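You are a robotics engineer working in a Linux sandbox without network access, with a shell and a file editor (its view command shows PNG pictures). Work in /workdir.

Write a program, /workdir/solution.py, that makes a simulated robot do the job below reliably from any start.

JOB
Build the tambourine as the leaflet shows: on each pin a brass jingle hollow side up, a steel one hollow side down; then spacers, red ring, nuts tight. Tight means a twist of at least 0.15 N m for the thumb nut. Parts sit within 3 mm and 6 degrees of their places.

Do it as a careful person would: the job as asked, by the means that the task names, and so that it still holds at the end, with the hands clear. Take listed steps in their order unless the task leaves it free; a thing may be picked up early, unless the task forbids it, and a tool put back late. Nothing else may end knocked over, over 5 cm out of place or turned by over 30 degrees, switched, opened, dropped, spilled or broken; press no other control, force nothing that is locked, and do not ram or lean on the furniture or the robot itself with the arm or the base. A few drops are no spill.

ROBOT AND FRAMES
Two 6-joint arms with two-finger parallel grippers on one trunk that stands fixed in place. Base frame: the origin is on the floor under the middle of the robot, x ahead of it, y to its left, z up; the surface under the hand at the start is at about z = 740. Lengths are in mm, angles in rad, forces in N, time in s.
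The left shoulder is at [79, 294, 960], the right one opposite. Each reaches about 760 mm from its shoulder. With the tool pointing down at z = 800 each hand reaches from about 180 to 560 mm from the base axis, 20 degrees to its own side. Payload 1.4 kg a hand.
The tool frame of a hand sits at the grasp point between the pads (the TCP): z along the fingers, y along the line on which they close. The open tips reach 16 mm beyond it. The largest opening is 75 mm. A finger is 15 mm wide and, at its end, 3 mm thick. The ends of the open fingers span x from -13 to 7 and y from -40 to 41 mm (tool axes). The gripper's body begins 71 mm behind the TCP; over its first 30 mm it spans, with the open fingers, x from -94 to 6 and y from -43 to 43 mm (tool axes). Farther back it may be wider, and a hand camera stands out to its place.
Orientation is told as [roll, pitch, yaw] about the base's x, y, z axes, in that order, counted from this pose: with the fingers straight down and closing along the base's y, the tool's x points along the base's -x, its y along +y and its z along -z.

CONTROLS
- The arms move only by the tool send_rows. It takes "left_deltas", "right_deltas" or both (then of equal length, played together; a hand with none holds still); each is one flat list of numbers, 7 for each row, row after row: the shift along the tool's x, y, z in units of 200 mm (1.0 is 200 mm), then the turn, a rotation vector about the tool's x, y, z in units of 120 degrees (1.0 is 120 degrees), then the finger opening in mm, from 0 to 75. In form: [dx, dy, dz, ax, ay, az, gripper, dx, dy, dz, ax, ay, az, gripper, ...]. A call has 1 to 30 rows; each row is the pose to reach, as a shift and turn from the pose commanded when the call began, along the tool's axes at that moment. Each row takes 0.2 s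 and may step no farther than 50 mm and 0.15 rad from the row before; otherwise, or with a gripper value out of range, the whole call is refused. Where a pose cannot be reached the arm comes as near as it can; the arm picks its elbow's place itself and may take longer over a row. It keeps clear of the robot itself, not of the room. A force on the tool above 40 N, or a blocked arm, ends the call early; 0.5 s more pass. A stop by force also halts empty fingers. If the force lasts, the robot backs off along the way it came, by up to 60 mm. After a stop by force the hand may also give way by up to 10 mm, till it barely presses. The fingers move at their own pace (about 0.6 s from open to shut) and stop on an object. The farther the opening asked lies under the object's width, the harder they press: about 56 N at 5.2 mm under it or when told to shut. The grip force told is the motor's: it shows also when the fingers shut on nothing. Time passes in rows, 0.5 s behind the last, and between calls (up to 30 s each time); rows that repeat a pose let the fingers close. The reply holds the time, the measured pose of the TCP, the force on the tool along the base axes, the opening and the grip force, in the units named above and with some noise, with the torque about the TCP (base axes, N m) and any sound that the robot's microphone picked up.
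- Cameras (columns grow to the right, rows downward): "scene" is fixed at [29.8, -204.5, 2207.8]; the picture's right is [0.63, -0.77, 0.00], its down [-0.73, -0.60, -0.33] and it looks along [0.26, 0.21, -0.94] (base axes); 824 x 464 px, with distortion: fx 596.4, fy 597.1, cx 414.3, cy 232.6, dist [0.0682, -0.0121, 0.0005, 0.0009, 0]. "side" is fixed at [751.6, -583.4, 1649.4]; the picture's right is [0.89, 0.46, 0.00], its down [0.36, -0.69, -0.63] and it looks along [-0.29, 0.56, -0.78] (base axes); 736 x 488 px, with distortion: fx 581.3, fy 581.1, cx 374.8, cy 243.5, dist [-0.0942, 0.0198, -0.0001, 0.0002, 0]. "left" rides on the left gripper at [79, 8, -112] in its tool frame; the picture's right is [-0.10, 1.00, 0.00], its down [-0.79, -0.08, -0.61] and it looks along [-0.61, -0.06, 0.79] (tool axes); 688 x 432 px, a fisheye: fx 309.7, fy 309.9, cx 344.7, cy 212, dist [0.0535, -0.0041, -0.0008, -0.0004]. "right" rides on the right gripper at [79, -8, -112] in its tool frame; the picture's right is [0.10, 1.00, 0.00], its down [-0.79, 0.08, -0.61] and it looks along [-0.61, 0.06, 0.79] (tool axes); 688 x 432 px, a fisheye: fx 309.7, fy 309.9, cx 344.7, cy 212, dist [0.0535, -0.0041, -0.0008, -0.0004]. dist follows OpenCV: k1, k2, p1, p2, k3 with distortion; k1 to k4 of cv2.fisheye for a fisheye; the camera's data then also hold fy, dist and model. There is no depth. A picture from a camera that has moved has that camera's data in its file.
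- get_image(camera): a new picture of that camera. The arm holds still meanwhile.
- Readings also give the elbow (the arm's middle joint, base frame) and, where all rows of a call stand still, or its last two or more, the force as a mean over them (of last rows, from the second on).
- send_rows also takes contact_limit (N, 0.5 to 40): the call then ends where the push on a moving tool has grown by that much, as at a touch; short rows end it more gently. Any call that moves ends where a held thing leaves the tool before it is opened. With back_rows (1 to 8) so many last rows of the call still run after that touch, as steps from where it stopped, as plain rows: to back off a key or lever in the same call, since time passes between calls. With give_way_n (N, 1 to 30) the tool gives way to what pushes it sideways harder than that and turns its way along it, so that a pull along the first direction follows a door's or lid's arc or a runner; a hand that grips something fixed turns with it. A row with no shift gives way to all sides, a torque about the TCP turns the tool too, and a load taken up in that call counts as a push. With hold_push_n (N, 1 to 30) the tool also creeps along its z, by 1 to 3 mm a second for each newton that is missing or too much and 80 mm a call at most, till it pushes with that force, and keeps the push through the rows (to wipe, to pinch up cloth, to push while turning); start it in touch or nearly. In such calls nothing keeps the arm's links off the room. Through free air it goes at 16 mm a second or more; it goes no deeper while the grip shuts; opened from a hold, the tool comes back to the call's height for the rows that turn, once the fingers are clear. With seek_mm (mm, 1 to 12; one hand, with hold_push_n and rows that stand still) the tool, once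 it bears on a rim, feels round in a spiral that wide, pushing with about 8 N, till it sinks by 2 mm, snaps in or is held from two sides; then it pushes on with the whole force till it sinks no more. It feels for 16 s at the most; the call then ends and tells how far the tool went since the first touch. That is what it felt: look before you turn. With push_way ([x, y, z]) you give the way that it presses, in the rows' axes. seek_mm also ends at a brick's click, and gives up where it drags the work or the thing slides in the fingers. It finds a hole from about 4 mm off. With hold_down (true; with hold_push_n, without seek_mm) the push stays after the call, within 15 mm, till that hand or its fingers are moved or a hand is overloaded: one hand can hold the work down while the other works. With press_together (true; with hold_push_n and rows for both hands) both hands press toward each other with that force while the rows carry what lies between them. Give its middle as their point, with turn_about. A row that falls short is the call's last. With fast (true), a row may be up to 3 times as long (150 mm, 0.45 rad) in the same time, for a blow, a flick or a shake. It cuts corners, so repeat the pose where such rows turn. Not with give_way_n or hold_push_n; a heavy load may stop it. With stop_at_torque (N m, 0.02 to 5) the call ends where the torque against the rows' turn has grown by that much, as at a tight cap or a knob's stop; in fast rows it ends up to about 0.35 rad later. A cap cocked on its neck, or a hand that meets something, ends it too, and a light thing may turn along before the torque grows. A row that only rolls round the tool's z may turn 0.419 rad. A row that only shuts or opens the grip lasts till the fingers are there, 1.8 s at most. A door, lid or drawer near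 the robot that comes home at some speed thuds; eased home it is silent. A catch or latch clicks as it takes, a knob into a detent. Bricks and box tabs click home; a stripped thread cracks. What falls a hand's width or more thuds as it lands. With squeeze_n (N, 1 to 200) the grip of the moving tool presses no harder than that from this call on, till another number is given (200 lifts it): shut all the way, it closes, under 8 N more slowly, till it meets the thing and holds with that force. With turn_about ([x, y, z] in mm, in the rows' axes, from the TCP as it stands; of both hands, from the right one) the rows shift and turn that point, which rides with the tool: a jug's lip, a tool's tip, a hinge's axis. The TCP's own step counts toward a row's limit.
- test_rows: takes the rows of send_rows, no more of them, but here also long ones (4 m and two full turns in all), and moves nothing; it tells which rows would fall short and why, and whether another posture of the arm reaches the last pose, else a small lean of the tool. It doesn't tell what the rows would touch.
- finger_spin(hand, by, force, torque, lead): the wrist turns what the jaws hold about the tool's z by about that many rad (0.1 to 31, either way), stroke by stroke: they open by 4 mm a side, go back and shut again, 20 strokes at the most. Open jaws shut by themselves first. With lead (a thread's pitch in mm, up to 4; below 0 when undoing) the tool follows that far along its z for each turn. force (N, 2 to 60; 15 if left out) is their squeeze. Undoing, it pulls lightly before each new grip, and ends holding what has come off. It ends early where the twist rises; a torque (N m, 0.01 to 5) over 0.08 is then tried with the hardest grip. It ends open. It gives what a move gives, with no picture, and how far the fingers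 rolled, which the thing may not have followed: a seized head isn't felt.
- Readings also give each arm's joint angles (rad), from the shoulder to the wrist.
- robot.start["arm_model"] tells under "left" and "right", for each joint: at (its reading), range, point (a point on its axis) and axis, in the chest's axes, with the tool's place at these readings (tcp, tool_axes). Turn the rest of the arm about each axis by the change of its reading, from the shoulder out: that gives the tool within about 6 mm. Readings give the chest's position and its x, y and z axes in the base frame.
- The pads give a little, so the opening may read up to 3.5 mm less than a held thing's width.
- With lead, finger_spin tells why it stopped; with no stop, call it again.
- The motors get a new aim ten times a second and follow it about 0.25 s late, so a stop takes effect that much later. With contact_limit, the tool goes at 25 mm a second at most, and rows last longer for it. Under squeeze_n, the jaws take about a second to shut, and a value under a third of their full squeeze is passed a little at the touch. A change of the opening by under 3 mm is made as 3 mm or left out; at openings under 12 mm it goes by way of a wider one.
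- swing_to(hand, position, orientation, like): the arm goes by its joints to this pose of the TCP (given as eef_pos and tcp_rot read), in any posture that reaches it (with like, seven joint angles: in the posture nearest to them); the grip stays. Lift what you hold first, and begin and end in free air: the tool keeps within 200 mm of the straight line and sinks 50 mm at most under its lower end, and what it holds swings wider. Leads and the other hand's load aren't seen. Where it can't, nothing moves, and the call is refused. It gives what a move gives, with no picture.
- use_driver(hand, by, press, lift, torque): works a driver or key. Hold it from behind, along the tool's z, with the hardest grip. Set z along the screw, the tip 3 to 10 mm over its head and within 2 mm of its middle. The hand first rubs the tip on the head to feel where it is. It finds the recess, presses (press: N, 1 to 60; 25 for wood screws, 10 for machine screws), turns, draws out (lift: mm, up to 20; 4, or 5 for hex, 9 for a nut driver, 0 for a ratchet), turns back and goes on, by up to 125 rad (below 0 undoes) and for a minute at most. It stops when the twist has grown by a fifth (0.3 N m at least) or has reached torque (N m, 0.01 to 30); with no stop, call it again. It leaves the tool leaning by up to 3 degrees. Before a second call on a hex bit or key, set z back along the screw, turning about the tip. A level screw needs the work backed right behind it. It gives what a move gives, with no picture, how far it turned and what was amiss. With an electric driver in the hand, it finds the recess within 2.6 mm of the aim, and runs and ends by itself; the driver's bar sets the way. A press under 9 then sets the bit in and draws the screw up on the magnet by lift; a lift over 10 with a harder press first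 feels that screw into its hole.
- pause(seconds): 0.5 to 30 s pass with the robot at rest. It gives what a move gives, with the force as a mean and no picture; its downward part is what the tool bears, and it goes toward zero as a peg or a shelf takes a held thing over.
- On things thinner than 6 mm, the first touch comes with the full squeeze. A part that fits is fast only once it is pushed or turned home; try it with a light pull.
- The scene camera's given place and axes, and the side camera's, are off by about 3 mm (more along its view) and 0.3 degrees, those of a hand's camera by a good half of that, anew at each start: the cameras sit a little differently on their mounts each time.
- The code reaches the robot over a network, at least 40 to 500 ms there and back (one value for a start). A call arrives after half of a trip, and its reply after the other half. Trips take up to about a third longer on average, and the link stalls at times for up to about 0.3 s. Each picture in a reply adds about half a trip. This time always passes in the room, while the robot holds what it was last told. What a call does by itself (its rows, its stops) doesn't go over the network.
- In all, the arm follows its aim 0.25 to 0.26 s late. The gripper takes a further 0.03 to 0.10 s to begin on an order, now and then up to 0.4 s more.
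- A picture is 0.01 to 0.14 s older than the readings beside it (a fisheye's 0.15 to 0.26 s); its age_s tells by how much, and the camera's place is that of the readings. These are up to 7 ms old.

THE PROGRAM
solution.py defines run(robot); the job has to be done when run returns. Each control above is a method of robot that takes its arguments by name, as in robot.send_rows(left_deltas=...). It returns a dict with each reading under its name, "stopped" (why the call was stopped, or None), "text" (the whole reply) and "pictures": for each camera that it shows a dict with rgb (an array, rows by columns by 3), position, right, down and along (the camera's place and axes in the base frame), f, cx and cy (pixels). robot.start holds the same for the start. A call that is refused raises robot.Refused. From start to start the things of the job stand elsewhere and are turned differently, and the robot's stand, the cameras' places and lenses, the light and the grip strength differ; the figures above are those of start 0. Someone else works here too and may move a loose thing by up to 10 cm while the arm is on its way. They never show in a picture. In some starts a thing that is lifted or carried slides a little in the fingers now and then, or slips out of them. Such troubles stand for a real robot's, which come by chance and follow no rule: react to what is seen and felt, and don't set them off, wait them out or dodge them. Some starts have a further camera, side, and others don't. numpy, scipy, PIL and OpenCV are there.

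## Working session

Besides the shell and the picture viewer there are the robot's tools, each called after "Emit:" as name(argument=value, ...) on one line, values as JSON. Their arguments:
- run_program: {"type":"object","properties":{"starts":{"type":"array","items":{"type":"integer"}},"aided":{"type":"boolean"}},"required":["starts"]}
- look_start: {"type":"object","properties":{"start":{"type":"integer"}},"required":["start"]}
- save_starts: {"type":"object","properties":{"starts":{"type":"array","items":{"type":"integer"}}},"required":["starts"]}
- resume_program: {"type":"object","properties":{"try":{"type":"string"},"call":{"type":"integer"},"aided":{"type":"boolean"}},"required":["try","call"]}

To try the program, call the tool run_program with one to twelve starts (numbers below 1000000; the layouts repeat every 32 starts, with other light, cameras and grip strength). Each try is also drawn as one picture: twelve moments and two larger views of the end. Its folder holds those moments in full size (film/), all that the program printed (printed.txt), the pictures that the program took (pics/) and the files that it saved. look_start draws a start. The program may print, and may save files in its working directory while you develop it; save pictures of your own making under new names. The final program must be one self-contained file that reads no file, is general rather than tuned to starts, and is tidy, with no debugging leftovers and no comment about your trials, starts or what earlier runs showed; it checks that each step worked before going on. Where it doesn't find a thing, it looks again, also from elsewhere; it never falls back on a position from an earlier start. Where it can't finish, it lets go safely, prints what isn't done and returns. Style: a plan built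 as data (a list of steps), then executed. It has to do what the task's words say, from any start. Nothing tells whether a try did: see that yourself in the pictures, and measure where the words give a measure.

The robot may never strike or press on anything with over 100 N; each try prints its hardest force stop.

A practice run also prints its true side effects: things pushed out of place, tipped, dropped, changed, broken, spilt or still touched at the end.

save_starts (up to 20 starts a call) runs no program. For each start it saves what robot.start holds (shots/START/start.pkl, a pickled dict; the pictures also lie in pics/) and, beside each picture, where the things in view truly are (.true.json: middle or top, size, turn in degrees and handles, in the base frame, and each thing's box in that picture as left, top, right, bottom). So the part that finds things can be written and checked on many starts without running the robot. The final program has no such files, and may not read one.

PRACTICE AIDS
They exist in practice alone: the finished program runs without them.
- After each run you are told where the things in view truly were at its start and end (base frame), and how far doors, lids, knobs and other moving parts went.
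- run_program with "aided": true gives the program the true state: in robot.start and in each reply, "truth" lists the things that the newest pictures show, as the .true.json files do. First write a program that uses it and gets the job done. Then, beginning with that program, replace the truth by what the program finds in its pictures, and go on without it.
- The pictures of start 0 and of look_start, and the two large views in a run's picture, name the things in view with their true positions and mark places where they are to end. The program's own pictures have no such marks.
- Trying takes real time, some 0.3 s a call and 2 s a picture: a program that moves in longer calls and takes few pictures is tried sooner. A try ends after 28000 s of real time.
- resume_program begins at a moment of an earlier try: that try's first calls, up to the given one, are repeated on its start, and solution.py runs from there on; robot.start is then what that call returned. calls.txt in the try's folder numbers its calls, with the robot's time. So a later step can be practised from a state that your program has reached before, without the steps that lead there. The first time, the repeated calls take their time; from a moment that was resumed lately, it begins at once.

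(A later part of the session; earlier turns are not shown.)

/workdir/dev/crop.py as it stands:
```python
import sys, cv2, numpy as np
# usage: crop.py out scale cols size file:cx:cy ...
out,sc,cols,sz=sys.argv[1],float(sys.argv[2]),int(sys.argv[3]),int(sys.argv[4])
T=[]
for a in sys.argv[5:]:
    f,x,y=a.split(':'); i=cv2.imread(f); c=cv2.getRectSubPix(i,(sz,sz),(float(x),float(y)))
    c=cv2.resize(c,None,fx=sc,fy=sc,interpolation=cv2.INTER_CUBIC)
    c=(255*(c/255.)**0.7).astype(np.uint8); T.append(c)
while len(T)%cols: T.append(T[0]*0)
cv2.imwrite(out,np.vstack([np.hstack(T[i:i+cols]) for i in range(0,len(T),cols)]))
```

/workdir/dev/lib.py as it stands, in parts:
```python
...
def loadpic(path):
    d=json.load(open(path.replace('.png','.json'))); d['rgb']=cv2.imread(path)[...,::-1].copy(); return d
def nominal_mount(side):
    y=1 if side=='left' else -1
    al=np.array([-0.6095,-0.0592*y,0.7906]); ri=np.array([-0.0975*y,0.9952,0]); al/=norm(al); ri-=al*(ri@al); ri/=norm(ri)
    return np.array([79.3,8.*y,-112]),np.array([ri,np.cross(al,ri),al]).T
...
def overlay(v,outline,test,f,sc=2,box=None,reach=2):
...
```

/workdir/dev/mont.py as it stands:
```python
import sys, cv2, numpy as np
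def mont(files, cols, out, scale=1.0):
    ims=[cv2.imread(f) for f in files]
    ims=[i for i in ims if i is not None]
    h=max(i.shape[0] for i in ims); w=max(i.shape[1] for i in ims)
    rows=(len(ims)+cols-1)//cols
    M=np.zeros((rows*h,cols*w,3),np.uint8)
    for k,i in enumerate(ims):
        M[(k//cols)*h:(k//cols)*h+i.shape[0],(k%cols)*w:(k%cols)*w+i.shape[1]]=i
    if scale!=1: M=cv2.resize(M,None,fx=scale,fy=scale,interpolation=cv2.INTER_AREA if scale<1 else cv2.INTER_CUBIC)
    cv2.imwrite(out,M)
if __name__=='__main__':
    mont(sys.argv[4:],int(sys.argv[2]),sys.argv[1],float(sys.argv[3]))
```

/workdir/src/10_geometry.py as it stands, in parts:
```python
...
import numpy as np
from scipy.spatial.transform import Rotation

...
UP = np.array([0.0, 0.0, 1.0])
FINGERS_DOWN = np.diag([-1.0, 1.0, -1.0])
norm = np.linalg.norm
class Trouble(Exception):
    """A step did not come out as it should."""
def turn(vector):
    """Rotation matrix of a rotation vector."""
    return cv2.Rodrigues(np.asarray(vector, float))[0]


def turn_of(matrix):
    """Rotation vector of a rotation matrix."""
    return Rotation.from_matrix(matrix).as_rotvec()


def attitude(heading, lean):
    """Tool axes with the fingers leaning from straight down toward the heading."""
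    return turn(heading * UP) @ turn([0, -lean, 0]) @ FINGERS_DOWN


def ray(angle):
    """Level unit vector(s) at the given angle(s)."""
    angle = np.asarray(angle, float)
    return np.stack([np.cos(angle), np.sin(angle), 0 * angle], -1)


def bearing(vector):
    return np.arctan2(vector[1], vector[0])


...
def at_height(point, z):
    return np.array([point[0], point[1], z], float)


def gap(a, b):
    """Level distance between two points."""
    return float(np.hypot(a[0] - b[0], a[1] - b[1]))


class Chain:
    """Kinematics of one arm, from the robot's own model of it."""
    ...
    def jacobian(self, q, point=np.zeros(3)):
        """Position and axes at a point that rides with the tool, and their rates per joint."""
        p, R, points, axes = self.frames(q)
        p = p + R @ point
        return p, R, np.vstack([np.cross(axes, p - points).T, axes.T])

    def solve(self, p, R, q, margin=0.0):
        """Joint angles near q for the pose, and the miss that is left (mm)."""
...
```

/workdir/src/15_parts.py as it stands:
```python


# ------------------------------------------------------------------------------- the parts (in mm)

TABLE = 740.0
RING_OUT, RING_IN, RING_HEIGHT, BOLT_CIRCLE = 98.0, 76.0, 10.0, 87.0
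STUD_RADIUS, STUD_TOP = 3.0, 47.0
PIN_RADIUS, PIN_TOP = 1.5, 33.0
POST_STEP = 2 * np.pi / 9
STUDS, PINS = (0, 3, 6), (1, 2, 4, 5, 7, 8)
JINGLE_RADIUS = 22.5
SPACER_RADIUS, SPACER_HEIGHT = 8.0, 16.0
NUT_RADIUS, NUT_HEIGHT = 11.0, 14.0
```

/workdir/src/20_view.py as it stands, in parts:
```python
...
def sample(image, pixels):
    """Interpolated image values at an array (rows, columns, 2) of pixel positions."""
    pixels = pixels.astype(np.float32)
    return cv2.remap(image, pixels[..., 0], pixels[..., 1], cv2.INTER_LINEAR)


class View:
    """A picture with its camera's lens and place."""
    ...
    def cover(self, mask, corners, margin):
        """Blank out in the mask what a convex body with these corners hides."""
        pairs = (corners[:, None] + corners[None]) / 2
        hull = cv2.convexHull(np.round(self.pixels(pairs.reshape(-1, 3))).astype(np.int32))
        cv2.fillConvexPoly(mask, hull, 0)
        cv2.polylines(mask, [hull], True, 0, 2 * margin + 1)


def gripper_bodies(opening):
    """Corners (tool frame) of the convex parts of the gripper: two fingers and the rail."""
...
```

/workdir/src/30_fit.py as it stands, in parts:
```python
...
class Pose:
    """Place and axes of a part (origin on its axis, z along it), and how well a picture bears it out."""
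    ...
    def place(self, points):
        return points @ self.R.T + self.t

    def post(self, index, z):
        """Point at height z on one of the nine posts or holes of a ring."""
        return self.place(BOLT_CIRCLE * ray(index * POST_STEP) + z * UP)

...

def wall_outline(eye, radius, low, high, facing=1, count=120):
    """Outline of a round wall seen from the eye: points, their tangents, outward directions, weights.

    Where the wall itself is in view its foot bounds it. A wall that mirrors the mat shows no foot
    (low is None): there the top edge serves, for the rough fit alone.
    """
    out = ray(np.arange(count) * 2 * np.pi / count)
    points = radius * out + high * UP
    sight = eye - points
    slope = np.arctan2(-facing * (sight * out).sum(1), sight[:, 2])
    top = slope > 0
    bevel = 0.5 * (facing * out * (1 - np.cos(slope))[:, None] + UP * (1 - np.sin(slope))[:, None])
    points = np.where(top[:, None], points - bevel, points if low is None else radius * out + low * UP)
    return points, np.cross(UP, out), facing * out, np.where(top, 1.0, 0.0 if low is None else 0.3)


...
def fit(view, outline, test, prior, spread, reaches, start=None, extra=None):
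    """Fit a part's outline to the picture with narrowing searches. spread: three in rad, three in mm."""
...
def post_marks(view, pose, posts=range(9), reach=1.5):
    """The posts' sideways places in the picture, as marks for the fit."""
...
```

```bash
cd /workdir; sed -i 's/^from scipy.spatial.transform import Rotation/from scipy.optimize import least_squares\nfrom scipy.spatial.transform import Rotation/' src/10_geometry.py
cat > src/40_arm.py <<'EOF'


# -------------------------------------------------------------------------------------------- arms

class Arm:
    """One arm. Poses are true ones: the joints' readings are put right by what the camera has shown."""

    BAND = np.array([0.006, 0.017, 0.013, 0.011, 0.012, 0.011])

    def __init__(self, robot, side):
        start = robot.start
        self.robot, self.side = robot, side
        self.chain = Chain(start["arm_model"][side], np.array(start["chest position"]))
        self.shoulder = self.chain.points[0]
        self.zero = np.zeros(6)
        self.q = np.array(start[side + "_joint angles"])[Chain.USED]
        self.take(start)
        self.aim, self.goal, self.grip = self.q.copy(), self.q.copy(), 75.0
        self.adrift = True
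        self.lag = {1: self.BAND.copy(), -1: -self.BAND}
        view, (p, R) = View(start["pictures"][side]), self.chain.pose(self.q)
        self.told_mount = self.mount = R.T @ (view.p - p), R.T @ view.R
        self.sightings = []

    def take(self, reply):
        R = Rotation.from_euler("xyz", reply[self.side + "_tcp_rot"]).as_matrix() @ FINGERS_DOWN
        near = np.array(reply[self.side + "_joint angles"])[Chain.USED]
        self.q = self.chain.solve(np.array(reply[self.side + "_eef_pos"]), R, near)[0]
        self.opening = reply[self.side + "_opening"]
        self.force = np.array(reply[self.side + "_force"])
        return reply

    def pose(self, q=None):
        return self.chain.pose((self.q if q is None else q) + self.zero)

    def joints_for(self, p, R, near=None):
        """Readings at which the tool truly has this pose, or None if it is out of reach."""
        p0, R0 = self.chain.pose(self.q if near is None else near)
        q, miss = self.chain.solve(p, R, (self.q if near is None else near) + self.zero)
        q = q - self.zero
        inside = (q > self.chain.range[:, 0] + 0.04).all() and (q < self.chain.range[:, 1] - 0.04).all()
        return q if miss < 0.5 and inside else None

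    def play(self, aims, grip=None, **options):
        """Send joint aims as rows. Steps too long for one row are split."""
        self.grip = self.grip if grip is None else float(np.clip(grip, 0, 75))
        low, high = self.chain.range.T
        rows, last = [], self.aim
        for aim in np.clip(aims, low + 0.003, high - 0.003):
            (p0, R0), (p1, R1) = self.chain.pose(last), self.chain.pose(aim)
            parts = int(max(norm(p1 - p0) / 45, norm(turn_of(R0.T @ R1)) / 0.14)) + 1
            rows += [last + (aim - last) * k / parts for k in range(1, parts + 1)]
            last = aim
        for first in range(0, len(rows), 30):
            p0, R0 = self.chain.pose(self.aim)
            deltas = []
            for aim in rows[first:first + 30]:
                p, R = self.chain.pose(aim)
                deltas += [*(R0.T @ (p - p0) / 200), *(turn_of(R0.T @ R) / np.radians(120)), self.grip]
            reply = self.take(self.robot.send_rows(**{self.side + "_deltas": [float(d) for d in deltas]}, **options))
            self.aim = aim
            if reply["stopped"] or "out of reach" in reply["text"] or {"hold_push_n"} & set(options):
                self.aim, self.goal, self.adrift = self.q.copy(), self.q.copy(), True
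                break
        return reply

    def anchor(self):
        """In free air, make the commanded pose known again after a call that left it unknown."""
        if self.adrift:
            p, R = self.chain.pose(self.aim)
            self.take(self.robot.swing_to(
                hand=self.side, position=p.tolist(), like=np.insert(self.aim, 2, 0).tolist(),
                orientation=Rotation.from_matrix(R @ FINGERS_DOWN).as_euler("xyz").tolist()))
            self.adrift = False

    def follow(self, path, grip=None, settle=4, **options):
        """Run along joint waypoints, leading each joint by its friction."""
        path = np.array([self.q, *path])
        steps = np.diff(path, axis=0)
        way, aims = np.zeros(6), []
        for index, step in enumerate(steps):
            ahead = path[min(index + 3, len(steps))] - path[index]
            way = np.where((np.abs(ahead) > 0.002) & (ahead * step > 0), np.sign(step), way)
            aims.append(path[index + 1] + np.where(way > 0, self.lag[1], np.where(way < 0, self.lag[-1], self.bias)))
        self.goal = path[-1]
        rest = [self.goal + self.bias] if settle else []
        reply = self.play(aims + [aims[-1]] * settle + rest, grip, **options)
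        return reply, way

    @property
    def bias(self):
        return (self.lag[1] + self.lag[-1]) / 2

    def line(self, p, R, step, start=None):
        """Joint waypoints along the straight line to a pose."""
        q = self.q if start is None else start
        p0, R0 = self.pose(q)
        swing = turn_of(R0.T @ R)
        count = int(max(norm(p - p0) / step, norm(swing) / 0.12)) + 1
        path = []
        for k in range(1, count + 1):
            q = self.joints_for(p0 + (p - p0) * k / count, R0 @ turn(swing * k / count), q)
            if q is None:
                raise Trouble(f"the {self.side} hand cannot reach {np.round(p)}")
            path.append(q)
        return path

    def move(self, p, R, step=35.0, grip=None, settle=4, free=True, **options):
        """Go straight to a pose. From moves in free air the joints' friction is learnt."""
        start = self.q
        reply, way = self.follow(self.line(p, R, step), grip, settle, **options)
        if free and settle and not self.adrift:
            for joint in np.nonzero(np.abs(self.goal - start) > 0.02)[0]:
                if way[joint]:
                    self.lag[way[joint]][joint] += 0.3 * np.clip(self.goal[joint] - self.q[joint], -0.01, 0.01)
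        return reply

    def set_grip(self, opening, rows=5, **options):
        return self.play([self.aim] * rows, opening, **options)

    def look(self):
        """A picture from the hand, with the camera's true place and the gripper blanked out."""
        reply = self.robot.get_image(camera=self.side)
        view = View(reply["pictures"][self.side])
        view.truth = reply.get("truth")
        R = view.R @ self.told_mount[1].T
        view.q = self.q = self.chain.solve(view.p - R @ self.told_mount[0], R, self.q)[0]
        view.tool = p, R = self.pose()
        view.p, view.R = p + R @ self.mount[0], R @ self.mount[1]
        for body in gripper_bodies(self.opening):
            view.cover(view.free, body @ R.T + p, 5)
        return view

    def calibrate(self, landmarks):
        """Fit the joints' zeros and the camera's mount to the sightings of flat-lying rings.

        landmarks maps a name to (Pose, spread of its place in mm); the refined poses are returned.
        """
        names = list(landmarks)
        slack = np.diag([0.002, 0.002, 0.004, 0.8, 0.8, 0.5]) ** 2
        whiten = [np.linalg.cholesky(np.linalg.inv(np.linalg.inv(pose.weight + 1e-4 * np.eye(6)) + slack)).T
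                  for _, _, _, _, pose in self.sightings]
        spread = np.r_[[0.03] * 6, [1.2] * 3, [0.003] * 3, *([landmarks[n][1]] * 2 + [0.1] for n in names)]

        def unpack(x):
            v = x * spread
            mount = self.told_mount[0] + v[6:9], turn(v[9:12]) @ self.told_mount[1]
            places = {n: Pose(landmarks[n][0].t + [*m[:2], 0], turn(m[2] * UP) @ landmarks[n][0].R)
                      for n, m in zip(names, v[12:].reshape(-1, 3))}
            return v[:6], mount, places

        def misses(x):
            zero, mount, places = unpack(x)
            out = [x]
            for (name, q, eye, axes, pose), white in zip(self.sightings, whiten):
                p, R = self.chain.pose(q + zero)
                into = axes @ (R @ mount[1]).T
                t = eye + into @ (places[name].t - p - R @ mount[0])
                out.append(white @ np.r_[turn_of(into @ places[name].R @ pose.R.T), t - pose.t])
            return np.concatenate(out)

        solution = least_squares(misses, np.zeros(len(spread)), loss="soft_l1", f_scale=2, max_nfev=15)
        self.zero, self.mount, places = unpack(solution.x)
        self.residual = solution.fun
        return places
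EOF
cat >> src/20_view.py <<'EOF'


def plan_view(view, layer, centre, z, half, step):
    """A layer of the picture drawn onto the level plane z: values, their visibility, and the points."""
    grid = np.arange(-half, half + 1e-6, step)
    points = np.stack(np.broadcast_arrays(centre[0] + grid[:, None], centre[1] + grid[None], z), -1)
    pixels = view.pixels(points)
    return sample(layer, pixels), sample(view.free, pixels), points


def radii(half, step):
    grid = np.arange(-half, half + 1e-6, step)
    return np.hypot(grid[:, None], grid[None])
EOF
cat > dev/x1.py <<'EOF'

import pickle
LOG=open('log.txt','w')
def say(*a): print(*a,file=LOG,flush=True)
np.set_printoptions(precision=2,suppress=True,linewidth=200)
def rough_ring(v,near,reach):
    m,fr,P=plan_view(v,np.clip(1-np.abs(v.matness)/0.6,0,1)*2-.4,near,748,120+reach,2.)
    g=radii(120,2.); K=((g>76)&(g<98))*1.; K-=((g>55)&(g<120)&(K==0))*.3
    S=cv2.filter2D(m*fr,-1,K)[60:-60,60:-60]; return P[60:-60,60:-60][np.unravel_index(S.argmax(),S.shape)]
def see_ring(v,ring,rough):
    if rough:
        pr=Pose(at_height(rough_ring(v,ring.t,60),740),ring.R); sp=[.06,.06,.06,20,20,20]
        f=fit(v,ring_outline,black_on_mat,pr,sp,(22,14,8,4,3))
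        f=fit(v,ring_outline,black_on_mat,pr,sp,(2,2),start=f,extra=lambda v,p:post_marks(v,p,reach=5))
        return fit(v,ring_outline,black_on_mat,pr,sp,(2,),start=f,extra=post_marks)
    return fit(v,ring_outline,black_on_mat,ring,[.006,.006,.01,5,5,3],(10,6,3,2,2),extra=post_marks)
def calib(A,ring):
    h=bearing(ring.t-A.shoulder); d=gap(ring.t,A.shoulder)
    for k,(r,z,dh,yaw,lean) in enumerate(((0,860,0,0,.3),(-40,830,0,0,.6),(-90,815,0,0,.7),(-70,830,.15,-.6,.2),(-70,830,-.15,.6,.2),(-130,900,0,0,.1),(-20,830,0,.9,.4),(-20,830,0,-.9,.4),(-60,815,0,0,0))):
        p=at_height(A.shoulder+ray(h+dh)*min(d+r,470+lean*200),z); R=attitude(h+dh+yaw,lean)
        try: A.move(p,R)
        except Trouble as e: say(e); continue
        v=A.look(); f=see_ring(v,ring,k<3)
        say('cal',k,round(f.share,2),f.count,f.t-ring.t,turn_of(f.R@ring.R.T)*57.3,'goal err',(A.q-A.goal)*1000,A.pose()[0]-p)
        if f.share>.65 and f.count>50:
            A.sightings.append(('pin',v.q,v.p,v.R,f)); r2=A.calibrate({'pin':(ring,1.0)})['pin']; ring=Pose(ring.t,r2.R)
    say('zero',A.zero*1000,A.mount[0]-A.told_mount[0],'rms',np.sqrt((A.residual[15:].reshape(-1,6)**2).mean(0)),r2.t-ring.t,A.lag[1]*1000,A.lag[-1]*1000)
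    return r2
def nudge(A,point,target,tol=.3,n=5):
    for _ in range(n):
        p,R,Jm=A.chain.jacobian(A.q+A.zero,point); e=(target-p)[:2]
        say('   nudge err',target-p)
        if norm(e)<tol: break
        d=np.zeros(6); d[3:5]=np.linalg.solve(Jm[:2,3:5],e); d[np.abs(d)<.001]=0
        lead=np.where(d>0,A.lag[1],np.where(d<0,A.lag[-1],A.bias))
        A.play([A.q+d+lead]*5+[A.q+d+A.bias])
def run(robot):
    T=robot.start['truth']; L=Arm(robot,'left'); A=Arm(robot,'right')
    L.anchor(); A.anchor(); L.move(np.array([250,450,950.]),attitude(0,0))
    t=[x for x in T if x['name']=='pin ring'][0]; ring=Pose(at_height(t['centre'],740),turn(UP*np.radians(t['yaw']+90)))
    ring=calib(A,ring)
    js=sorted([np.array(x['centre'],float) for x in T if x['name']=='brass jingle'],key=lambda c:gap(c,A.shoulder))
    pins=sorted(PINS,key=lambda i:gap(ring.post(i,0),A.shoulder)); G=np.array([0,0,10.])
    for n,(j,pin) in enumerate(zip(js,pins)):
        lean=next(l for l in np.arange(0,.9,.05) if max(gap(j,A.shoulder),gap(ring.post(pin,0),A.shoulder))<455+220*l)
        R=attitude(bearing(j-A.shoulder),lean); say('== jingle',n,j,'lean',lean)
        A.move(at_height(A.pose()[0],850),A.pose()[1],settle=0); A.anchor()
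        A.move(at_height(j,850)-R@G,R,grip=62,settle=0); A.move(at_height(j,792)-R@G,R); A.look()
        A.move(at_height(j,762.5)-R@G,R,step=8); say('at grasp',A.pose()[0]+A.pose()[1]@G-j,(A.q-A.goal)*1000)
        nudge(A,G,j,.7,2)
        r=A.set_grip(0,squeeze_n=30); say('closed',A.opening,r['right_grip_force'],A.force,A.pose()[0]+A.pose()[1]@G-j); A.look()
        A.move(A.pose()[0]+40*UP,A.pose()[1],step=8); v=A.look()
        p,Rr=A.pose(); c=min([x for x in v.truth if 'jingle' in x['name']],key=lambda x:norm(x['centre']-p)); say('held',c,Rr.T@(c['centre']-p),A.opening)
        tip=ring.post(pin,PIN_TOP); R=attitude(bearing(tip-A.shoulder),lean); H=Rr.T@(c['centre']-p)
        A.move(at_height(p,850),Rr,settle=0); A.move(at_height(tip,850)-R@H,R,settle=0); A.move(tip+9*UP-R@H,R,step=20)
        off=2*ray(n*1.1)
        for it in range(2):
            v=A.look(); p,Rr=A.pose(); c=min([x for x in v.truth if 'jingle' in x['name']],key=lambda x:norm(x['centre']-p)); t=[x for x in v.truth if x['name']=='pin ring'][0]
            tr=Pose(at_height(t['centre'],740),turn(UP*np.radians(t['yaw']+90))); f=see_ring(v,ring,False)
            e=tr.post(pin,PIN_TOP)-c['centre']; say('hover true err',e,'tilt',c['tilt'],'seen',f.post(pin,PIN_TOP)-p-Rr@H,round(f.share,2),f.count)
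            if it==0: nudge(A,H,p+Rr@H+e+off)
        z=A.pose()[1].T@-UP
        r=A.play([A.aim]*30,hold_push_n=4,seek_mm=5,push_way=z.tolist()); say(r['text'])
        v=A.look(); p,Rr=A.pose(); c=min([x for x in v.truth if 'jingle' in x['name']],key=lambda x:norm(x['centre']-p)); t=[x for x in v.truth if x['name']=='pin ring'][0]
        say('after seek',tr.post(pin,PIN_TOP)-c['centre'],c['tilt'],t)
        A.set_grip(58); v=A.look();  c=min([x for x in v.truth if 'jingle' in x['name']],key=lambda x:norm(x['centre']-p)); say('released',tr.post(pin,PIN_TOP)-c['centre'],c)
EOF
cat > build.sh <<'EOF'
#!/bin/sh
cd /workdir; cat src/*.py "$@" > solution.py; python -m py_compile solution.py
EOF
chmod +x build.sh; ./build.sh dev/x1.py
```

```text
(no output)
```

Emit:
run_program(starts=[0], aided=true)

```text
start 0: the program ran to its end; ended at 298 s after 170 calls; force stops 0; side effects: none; picture: runs/010_start0/film.png
truly, at the start (base frame, mm): pin ring middle [399.0, 110.0, 763.0], turned -120.0 degrees; top ring middle [689.0, 389.0, 745.0], turned -73.0 degrees; brass jingle middle [337.0, -103.0, 761.0], turned -88.0 degrees; steel jingle middle [493.0, -99.0, 761.0], turned -88.0 degrees; brass jingle middle [339.0, -181.0, 761.0], turned -88.0 degrees; steel jingle middle [495.0, -177.0, 761.0], turned -88.0 degrees; brass jingle middle [341.0, -259.0, 761.0], turned -88.0 degrees; steel jingle middle [497.0, -255.0, 761.0], turned -88.0 degrees; brass jingle middle [415.0, -101.0, 761.0], turned -88.0 degrees; steel jingle middle [571.0, -97.0, 761.0], turned -88.0 degrees; brass jingle middle [417.0, -179.0, 761.0], turned -88.0 degrees; steel jingle middle [573.0, -175.0, 761.0], turned -88.0 degrees; brass jingle middle [419.0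, -257.0, 761.0], turned -88.0 degrees; steel jingle middle [575.0, -253.0, 761.0], turned -88.0 degrees; spacer middle [245.0, 353.0, 748.0], turned -161.0 degrees; spacer middle [564.0, 167.0, 748.0], turned -102.0 degrees
truly, at the end (base frame, mm): pin ring middle [399.0, 110.0, 763.0], turned -120.0 degrees; top ring middle [689.0, 389.0, 745.0], turned -73.0 degrees; brass jingle middle [435.0, 63.0, 746.0], turned -69.0 degrees; steel jingle middle [493.0, -100.0, 761.0], turned -88.0 degrees; brass jingle middle [320.0, 150.0, 755.0], turned -61.0 degrees; steel jingle middle [496.0, -177.0, 761.0], turned -88.0 degrees; brass jingle middle [391.0, 57.0, 743.0], turned -42.0 degrees; steel jingle middle [498.0, -255.0, 761.0], turned -88.0 degrees; brass jingle middle [473.0, 202.0, 745.0], turned -72.0 degrees; steel jingle middle [571.0, -97.0, 761.0], turned -88.0 degrees; brass jingle middle [511.0, 139.0, 746.0], turned -62.0 degrees; steel jingle middle [574.0, -175.0, 761.0], turned -88.0 degrees; brass jingle middle [341.0, 213.0, 746.0], turned -43.0 degrees; steel jingle middle [576.0, -253.0, 761.0], turned -88.0 degrees; spacer middle [245.0, 353.0, 748.0], turned -161.0 degrees; spacer middle [564.0, 167.0, 748.0], turned -102.0 degrees
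```

```bash
cd /workdir; cat $(ls -d runs/* | tail -1)/log.txt | cut -c1-420 | head -90
```

```text
cal 0 0.93 149 [  1.84 -10.     2.29] [-1.22  0.6   3.24] goal err [ 0.29 -7.86  0.44  2.42 -0.93  1.03] [-0.22  0.29  3.81]
cal 1 0.84 184 [-0.2   1.93 -1.09] [-0.38 -0.53  0.02] goal err [ 1.92  8.69 -0.7   5.19  2.62 -1.03] [-1.67 -1.3  -4.38]
cal 2 0.9 180 [-0.94  1.6  -1.65] [-0.19 -0.07  0.28] goal err [ 1.34 -3.18  0.14 17.65  1.49  1.64] [-2.45 -2.33 -0.82]
cal 3 0.86 141 [-0.88  2.48  1.21] [-0.13  0.14  0.34] goal err [ 0.76 -7.38  8.6  -0.65  1.48  0.38] [-0.91 -1.25  1.12]
cal 4 0.87 137 [-1.41  1.63 -0.08] [0.09 0.45 0.16] goal err [  0.76 -12.65  15.92  -9.74   1.39   4.29] [-0.93 -0.48  1.68]
cal 5 0.88 121 [ 2.3   1.89 -0.25] [-0.04 -0.11  0.31] goal err [ 1.43  6.06 -1.4   2.71  0.75 -1.52] [-0.71 -0.25 -1.94]
cal 6 0.8 149 [0.92 2.65 1.08] [ 0.47  0.16 -0.07] goal err [  2.96  -8.32  16.7  -12.21   4.87   4.  ] [-1.25 -0.2  -0.29]
cal 7 0.85 166 [0.91 1.84 0.74] [-0.16  0.04  0.03] goal err [-1.44 -8.1   9.26 -7.28 -2.15 -0.29] [ 0.37 -0.14  1.58]
cal 8 0.55 69 [1.02 1.   0.62] [0.1  0.2  0.25] goal err [ 2.18 -7.99  8.   -3.42 -2.85  2.44] [-1.26  0.99  1.78]
zero [ 11.68  -2.24  16.77 -40.98  16.8   62.36] [-0.58  0.23 -0.47] rms [1.02 0.57 0.59 0.91 0.67 1.21] [1.17 1.47 0.  ] [ 7.08 21.65 16.34  8.48 12.99 12.5 ] [ -5.89 -22.51 -14.9  -15.89 -11.78 -11.71]
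== jingle 0 [ 341. -259.  761.] lean 0.0
at grasp [-1.61 -0.36 -0.47] [-1.18  6.55  1.48 -1.17 -2.04 -3.54]
   nudge err [1.61 0.36 0.47]
   nudge err [-0.61  0.12  0.81]
closed 45.2 26.0 [ 0.3 -0.5  0.1] [ 0.49 -0.12 -0.82]
held {'name': 'brass jingle', 'centre': [342.0, -260.0, 802.0], 'size': [46.0, 44.0, 6.0], 'yaw': -89.0, 'tilt': 0, 'foot_top_z': [799.0, 805.0]} [ 1.05 -1.68  9.24] 45.2
hover true err [ 0.24 -3.75 -8.  ] tilt 1 seen [ 1.16 -2.15 -9.85] 0.46 39
   nudge err [ 2.24 -3.75 -8.  ]
   nudge err [-0.13 -0.97 -8.45]
   nudge err [-0.12  0.39 -8.62]
   nudge err [ 0.22 -0.04 -8.61]
hover true err [-1.76  0.25 -9.  ] tilt 3 seen [ -1.08   0.24 -10.82] 0.49 43
clock: 72.3
left_eef_pos: [250.2, 450.5, 949.7]
left_tcp_rot: [0.003, 0.004, 0.003]
left_force: [-0.8, -0.3, 0.2]
left_mean force: [-0.12, -0.14, -0.18]
left_torque: [-0.01, -0.02, 0.0]
left_opening: 75.2
left_grip_force: 0.1
left_joint angles: [-0.567, 0.033, 0.0, 1.913, 1.197, 1.576, -0.565]
left_elbow: [84.1, 315.8, 1224.0]
right_eef_pos: [382.7, 32.8, 774.6]
right_tcp_rot: [-0.012, -0.054, 0.866]
right_force: [0.4, 0.7, 2.0]
right_mean force: [0.47, 0.34, 3.2]
right_torque: [-0.04, -0.09, 0.04]
right_opening: 44.8
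right_grip_force: 27.8
right_joint angles: [0.81, 1.072, 0.0, 1.018, 0.997, 1.58, -0.056]
right_elbow: [233.8, -118.1, 1086.0]
right joints allow a turn about the tool's z of: [2.094, -1.92]
the right tool went since the first touch: [7.5, 7.1, -17.7]
chest position: [0.1, -0.0, 960.1]
chest axes: [[1.0, 0.0, 0.0], [0.0, 1.0, 0.0], [0.0, 0.0, 1.0]]
stopped in row 30 (right hand): it sank and bears again, or is held from two sides; the commanded pose is now the measured one
after seek [-12.76 -10.75  13.  ] 37 {'name': 'pin ring', 'centre': [399.0, 110.0, 763.0], 'size': [198.0, 195.0, 47.0], 'yaw': -120.0, 'tilt': 0, 'foot_top_z': [740.0, 787.0]}
released [-21.76 -28.75  30.  ] {'name': 'brass jingle', 'centre': [391.0, 57.0, 743.0], 'size': [46.0, 44.0, 6.0], 'yaw': -43.0, 'tilt': 0, 'foot_top_z': [740.0, 745.0]}
== jingle 1 [ 339. -181.  761.] lean 0.2
at grasp [-1.08  0.05  0.03] [ 1.19  6.85 -2.74  3.22 -0.85 -0.95]
   nudge err [ 1.08 -0.05 -0.03]
   nudge err [-0.78 -0.99 -0.1 ]
closed 43.6 27.6 [-0.1 -0.5  0. ] [0.68 1.4  0.19]
held {'name': 'brass jingle', 'centre': [338.0, -182.0, 801.0], 'size': [46.0, 44.0, 6.0], 'yaw': -88.0, 'tilt': 0, 'foot_top_z': [799.0, 804.0]} [ 1.94 -1.57 10.37] 43.6
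hover true err [ 1.32 -2.89 -7.  ] tilt 1 seen [  1.4   -0.01 -10.29] 0.65 130
   nudge err [ 2.23 -1.11 -7.  ]
   nudge err [-1.16  0.4  -6.9 ]
   nudge err [-0.01 -0.62 -6.99]
   nudge err [-0.54 -0.4  -6.88]
   nudge err [-0.83 -0.2  -6.88]
hover true err [-0.68 -1.89 -7.  ] tilt 1 seen [ -1.09   1.54 -10.44] 0.64 130
clock: 125.5
left_eef_pos: [250.1, 450.5, 949.6]
left_tcp_rot: [0.003, 0.004, 0.003]
left_force: [0.4, -0.3, 0.2]
left_mean force: [0.03, -0.01, 0.01]
left_torque: [0.02, 0.03, 0.06]
left_opening: 75.2
left_grip_force: 0.1
left_joint angles: [-0.569, 0.033, 0.0, 1.913, 1.197, 1.576, -0.565]
left_elbow: [84.1, 315.8, 1224.0]
right_eef_pos: [320.4, 125.5, 791.0]
right_tcp_rot: [-0.009, -0.292, 1.089]
right_force: [0.9, 4.0, 4.9]
right_mean force: [0.08, 0.69, 4.74]
right_torque: [0.05, -0.01, -0.04]
right_opening: 43.2
right_grip_force: 27.2
right_joint angles: [1.025, 0.941, 0.0, 1.201, 0.709, 1.56, -0.063]
right_elbow: [181.0, -101.0, 1115.9]
right joints allow a turn about the tool's z of: [2.094, -1.92]
the right tool went since the first touch: [0.4, 4.5, -1.6]
chest position: [0.1, -0.0, 960.1]
chest axes: [[1.0, 0.0, 0.0], [0.0, 1.0, 0.0], [0.0, 0.0, 1.0]]
after seek [ -4.68 -11.89  -3.  ] 2 {'name': 'pin ring', 'centre': [399.0, 110.0, 763.0], 'size': [198.0, 195.0, 47.0], 'yaw': -120.0, 'tilt': 0, 'foot_top_z': [740.0, 787.0]}
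released [ -6.68 -24.89  18.  ] {'name': 'brass jingle', 'centre': [320.0, 150.0, 755.0], 'size': [46.0, 44.0, 6.0], 'yaw': -61.0, 'tilt': 0, 'foot_top_z': [752.0, 757.0]}
== jingle 2 [ 337. -103.  761.] lean 0.2
at grasp [1.07 0.06 1.75] [-0.81  1.28 -3.53  1.38  2.    1.19]
   nudge err [-1.07 -0.06 -1.75]
   nudge err [ 0.4   0.45 -2.01]
```

```bash
cd /workdir; R=runs/010_start0; grep -v '^left_\|^right\|^chest\|^clock' $R/log.txt | grep '==\|hover\|stopped\|after\|went' | cut -c1-150; ls $R/pics | grep png | tr '\n' ' '; F=($(ls $R/pics/*right.png)); python dev/mont.py dev/m1.png 2 1 ${F[10]} ${F[12]} ${F[14]} ${F[15]} ${F[21]} ${F[22]}
```

```text
== jingle 0 [ 341. -259.  761.] lean 0.0
hover true err [ 0.24 -3.75 -8.  ] tilt 1 seen [ 1.16 -2.15 -9.85] 0.46 39
hover true err [-1.76  0.25 -9.  ] tilt 3 seen [ -1.08   0.24 -10.82] 0.49 43
the right tool went since the first touch: [7.5, 7.1, -17.7]
stopped in row 30 (right hand): it sank and bears again, or is held from two sides; the commanded pose is now the measured one
after seek [-12.76 -10.75  13.  ] 37 {'name': 'pin ring', 'centre': [399.0, 110.0, 763.0], 'size': [198.0, 195.0, 47.0], 'yaw': -120.0, 'tilt': 0, 'fo
== jingle 1 [ 339. -181.  761.] lean 0.2
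hover true err [ 1.32 -2.89 -7.  ] tilt 1 seen [  1.4   -0.01 -10.29] 0.65 130
hover true err [-0.68 -1.89 -7.  ] tilt 1 seen [ -1.09   1.54 -10.44] 0.64 130
the right tool went since the first touch: [0.4, 4.5, -1.6]
after seek [ -4.68 -11.89  -3.  ] 2 {'name': 'pin ring', 'centre': [399.0, 110.0, 763.0], 'size': [198.0, 195.0, 47.0], 'yaw': -120.0, 'tilt': 0, 'foo
== jingle 2 [ 337. -103.  761.] lean 0.2
hover true err [ -2.24   0.25 -10.  ] tilt 0 seen [  0.15   0.62 -12.51] 0.47 92
hover true err [  2.76  -1.75 -11.  ] tilt 2 seen [  4.76  -1.67 -13.5 ] 0.52 98
the right tool went since the first touch: [8.1, 7.4, -14.9]
stopped in row 30 (right hand): it sank and bears again, or is held from two sides; the commanded pose is now the measured one
after seek [-11.24 -14.75  10.  ] 30 {'name': 'pin ring', 'centre': [399.0, 110.0, 763.0], 'size': [198.0, 195.0, 47.0], 'yaw': -120.0, 'tilt': 0, 'fo
== jingle 3 [ 419. -257.  761.] lean 0.5
hover true err [ 2.08 -0.35 -4.  ] tilt 5 seen [ 2.79  4.5  -9.54] 0.58 80
hover true err [ 1.08  0.65 -5.  ] tilt 4 seen [ 1.14  4.14 -9.35] 0.59 83
the right tool went since the first touch: [2.3, 4.2, -9.7]
stopped in row 30 (right hand): it sank and bears again, or is held from two sides; the commanded pose is now the measured one
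after seek [ -6.92 -14.35   9.  ] 37 {'name': 'pin ring', 'centre': [399.0, 110.0, 763.0], 'size': [198.0, 195.0, 47.0], 'yaw': -120.0, 'tilt': 0, 'fo
== jingle 4 [ 417. -179.  761.] lean 0.7000000000000001
hover true err [  1.68  -2.89 -10.  ] tilt 0 seen [  2.84  -0.44 -13.67] 0.82 98
hover true err [-0.32  2.11 -9.  ] tilt 2 seen [  1.02   4.89 -12.72] 0.81 97
the right tool went since the first touch: [3.9, 3.4, -9.5]
stopped in row 30 (right hand): it sank and bears again, or is held from two sides; the commanded pose is now the measured one
after seek [-14.32 -11.89   8.  ] 27 {'name': 'pin ring', 'centre': [399.0, 110.0, 763.0], 'size': [198.0, 195.0, 47.0], 'yaw': -120.0, 'tilt': 0, 'fo
== jingle 5 [ 415. -101.  761.] lean 0.8
hover true err [ -2.08  -1.35 -10.  ] tilt 1 seen [  0.04   1.28 -12.48] 0.71 83
hover true err [-1.08  1.65 -8.  ] tilt 2 seen [  0.99   4.21 -10.55] 0.71 85
the right tool went since the first touch: [2.9, 3.8, -5.5]
stopped in row 30 (right hand): it sank and bears again, or is held from two sides; the commanded pose is now the measured one
after seek [-14.08 -14.35   3.  ] 12 {'name': 'pin ring', 'centre': [399.0, 110.0, 763.0], 'size': [198.0, 195.0, 47.0], 'yaw': -120.0, 'tilt': 0, 'fo
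000_left.png 000_right.png 000_scene.png 000_side.png 006_right.png 008_right.png 010_right.png 013_right.png 015_right.png 018_right.png 020_right.png 023_right.png 025_right.png 030_right.png 035_right.png 038_right.png 043_right.png 048_right.png 051_right.png 053_right.png 059_right.png 065_right.png 068_right.png 073_right.png 080_right.png 083_right.png 085_right.png 091_right.png 095_right.png 098_right.png 102_right.png 109_right.png 112_right.png 114_right.png 119_right.png 125_right.png 127_right.png 132_right.png 139_right.png 142_right.png 144_right.png 149_right.png 153_right.png 155_right.png 159_right.png 166_right.png 169_right.png 171_right.png 176_right.png 182_right.png 184_right.png 188_right.png 195_right.png 198_right.png 200_right.png 
```

View /workdir/dev/m1.png

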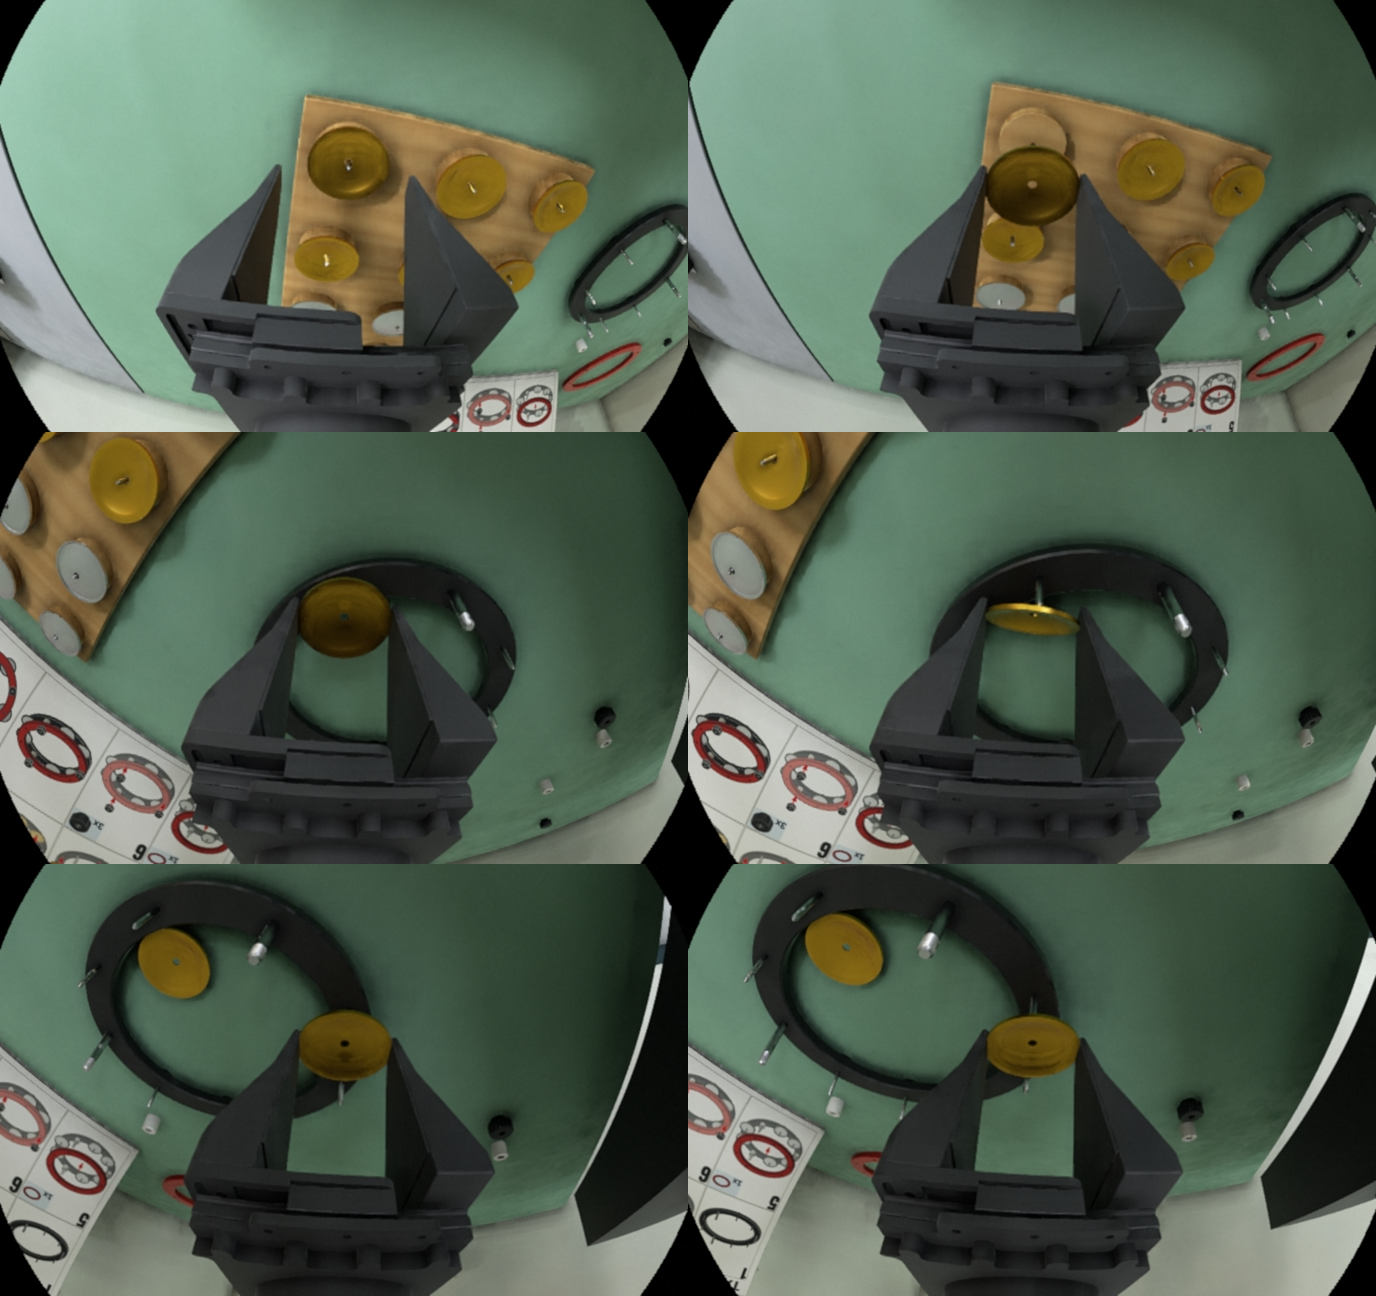

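```bash
cd /workdir; P=runs/010_start0/pics; python dev/crop.py dev/m1.png 4 3 128 $P/038_right.png:345:185 $P/048_right.png:345:185 $P/051_right.png:345:185 $P/080_right.png:345:185 $P/139_right.png:345:185 $P/195_right.png:345:185
```

```text
(no output)
```

View /workdir/dev/m1.png

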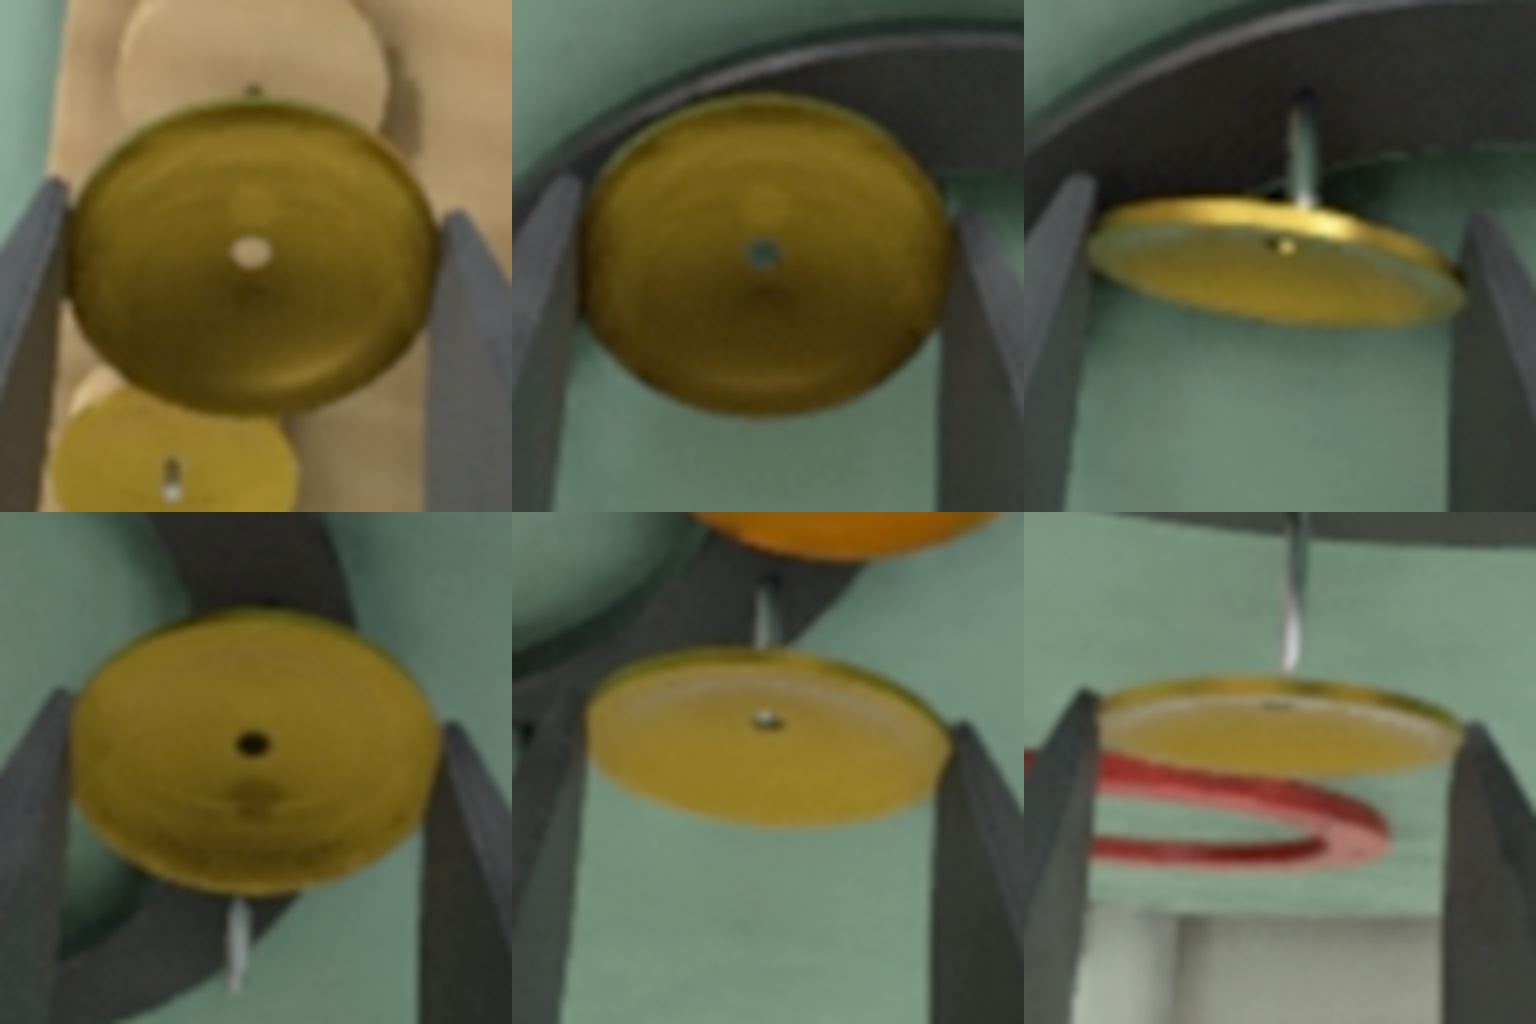

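```bash
cd /workdir; cat >> src/30_fit.py <<'EOF'


def jingle_outline(eye):
    """The rim wall; a jingle's origin is the middle of that wall."""
    points, along, outward, weights = wall_outline(eye, JINGLE_RADIUS, -RIM_HEIGHT / 2, RIM_HEIGHT / 2, bevel=0)
    return points, along, outward, np.ones_like(weights)


def yellowness(colour):
    return np.log((colour[..., 1] + 6) / (colour[..., 2] + 6))


def brass_part(inside, outside, inside_matness, outside_matness):
    return (yellowness(inside) > 0.55) & (yellowness(inside) > yellowness(outside) + 0.15)


def steel_part(inside, outside, inside_matness, outside_matness):
    return (yellowness(inside) < 0.35) & (inside_matness > -0.5)
EOF
python - <<'EOF'
s=open('/workdir/src/30_fit.py').read()
s=s.replace("facing=1, count=120):","facing=1, count=120, bevel=0.5):").replace("    bevel = 0.5 * (facing","    corner = bevel * (facing").replace("points - bevel,","points - corner,")
open('/workdir/src/30_fit.py','w').write(s)
s=open('/workdir/src/15_parts.py').read()
s=s.replace("JINGLE_RADIUS = 22.5","JINGLE_RADIUS, RIM_HEIGHT = 22.5, 2.0")
open('/workdir/src/15_parts.py','w').write(s)
EOF
cat > dev/t9.py <<'EOF'
import sys; sys.path.insert(0,'dev')
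from lib import *
out=[]
for f in ('038','043','048','068','073','080','098','102','109','127','132','139','155','159','166','184','188','195'):
    v=View(loadpic(f'runs/010_start0/pics/{f}_right.png')); mp,mR=nominal_mount('right'); R=v.R@mR.T; p=v.p-R@mp
    pr=Pose(p+R@[0,0,10]); ft=fit(v,jingle_outline,brass_part,pr,[.08,.08,.01,4,4,4],(8,5,3,2,2))
    g=np.arange(-5,5.01,.1); P=ft.place(np.stack(np.broadcast_arrays(g[:,None],g[None],0),-1)); I=sample(v.image,v.pixels(P)); r=np.hypot(g[:,None],g[None])
    D=norm(I-np.median(I[(r>4)&(r<5)],axis=0),axis=2); W=np.clip(D-D.max()*.4,0,None); c=(P*W[...,None]).sum((0,1))/W.sum(); e=(v.p-ft.t)@ft.R; d=(c-ft.t)@ft.R
    h=e[:2]/norm(e[:2]); print(f,round(ft.share,2),R.T@(ft.t-p),turn_of(ft.R)*57.3,'view',round(np.degrees(np.arctan2(norm(e[:2]),e[2]))),'hole z',round(-(d[:2]@h)*e[2]/norm(e[:2]),2),'side',round(d[0]*h[1]-d[1]*h[0],2),'sd',np.sqrt(np.diag(np.linalg.inv(ft.weight+np.diag([1,1,1e4,0,0,0]))))[3:])
    if f in('038','048','080','109','139','195'): out.append(cv2.getRectSubPix(overlay(v,jingle_outline,brass_part,ft,4),(480,400),(345*4,185*4)))
cv2.imwrite('dev/m1.png',np.vstack([np.hstack(out[:3]),np.hstack(out[3:])]))
EOF
python dev/t9.py
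```

```text
038 0.92 [-2.08 -0.37 11.34] [-0.25  2.39 -0.  ] view 35 hole z -4.31 side -0.08 sd [0.25 0.11 0.44]
043 0.93 [-1.48 -0.65 10.99] [-0.37  1.34 -0.  ] view 34 hole z -3.33 side 0.38 sd [0.15 0.24 0.45]
048 0.92 [-1.41 -0.63 10.89] [-1.76  0.68 -0.  ] view 34 hole z -3.75 side 0.34 sd [0.16 0.24 0.48]
068 0.77 [-0.17 -0.49 12.63] [-0.65  2.    0.  ] view 45 hole z -2.85 side 0.05 sd [0.35 0.22 0.47]
073 0.76 [-1.06 -0.39 13.79] [-0.71 -0.45  0.  ] view 44 hole z -3.68 side 0.0 sd [0.17 0.39 0.46]
080 0.78 [-0.85 -0.56 13.44] [-1.05 -0.56 -0.  ] view 44 hole z -3.66 side 0.07 sd [0.19 0.39 0.48]
098 0.93 [-1.13 -0.46 13.38] [-0.59  2.52  0.  ] view 45 hole z -0.01 side -0.08 sd [0.26 0.25 0.41]
102 0.91 [-1.68 -0.4  14.04] [ 0.27  0.66 -0.  ] view 43 hole z -3.27 side -0.01 sd [0.21 0.24 0.36]
109 0.95 [-1.67 -0.41 14.04] [ 0.74  1.77 -0.  ] view 43 hole z -0.7 side -0.05 sd [0.2  0.25 0.36]
127 0.79 [-1.16 -0.41 16.35] [-0.33  1.53 -0.  ] view 61 hole z -2.55 side -0.22 sd [0.74 0.18 0.46]
132 0.83 [-0.83 -0.35 17.4 ] [-4.47  3.23 -0.  ] view 64 hole z -2.5 side 0.27 sd [0.32 0.69 0.47]
139 0.82 [-0.81 -0.37 17.37] [-4.58  2.94 -0.  ] view 64 hole z -2.69 side 0.71 sd [0.33 0.7  0.48]
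155 0.47 [ 1.03  2.17 13.71] [-4.94  6.45 -0.  ] view 79 hole z -0.39 side 0.74 sd [6.71 1.96 2.42]
159 0.48 [ 1.65  0.88 12.82] [-5.95  4.07 -0.  ] view 78 hole z -0.55 side -1.81 sd [2.15 2.02 1.06]
166 0.43 [ 2.07 -2.48 12.61] [-4.21  5.57 -0.  ] view 77 hole z -0.1 side -1.75 sd [1.01 1.36 0.61]
184 0.47 [ 1.99  3.05 13.37] [-6.54  3.8   0.  ] view 83 hole z -0.2 side 0.8 sd [15.    7.46  4.05]
188 0.43 [ 1.23  4.32 12.46] [-3.34  1.7   0.  ] view 80 hole z 0.32 side 5.55 sd [14.77 16.52  5.41]
195 0.43 [ 1.89  2.8  13.08] [-7.47  1.26 -0.  ] view 83 hole z -0.34 side 0.05 sd [12.87 13.96  4.79]
```

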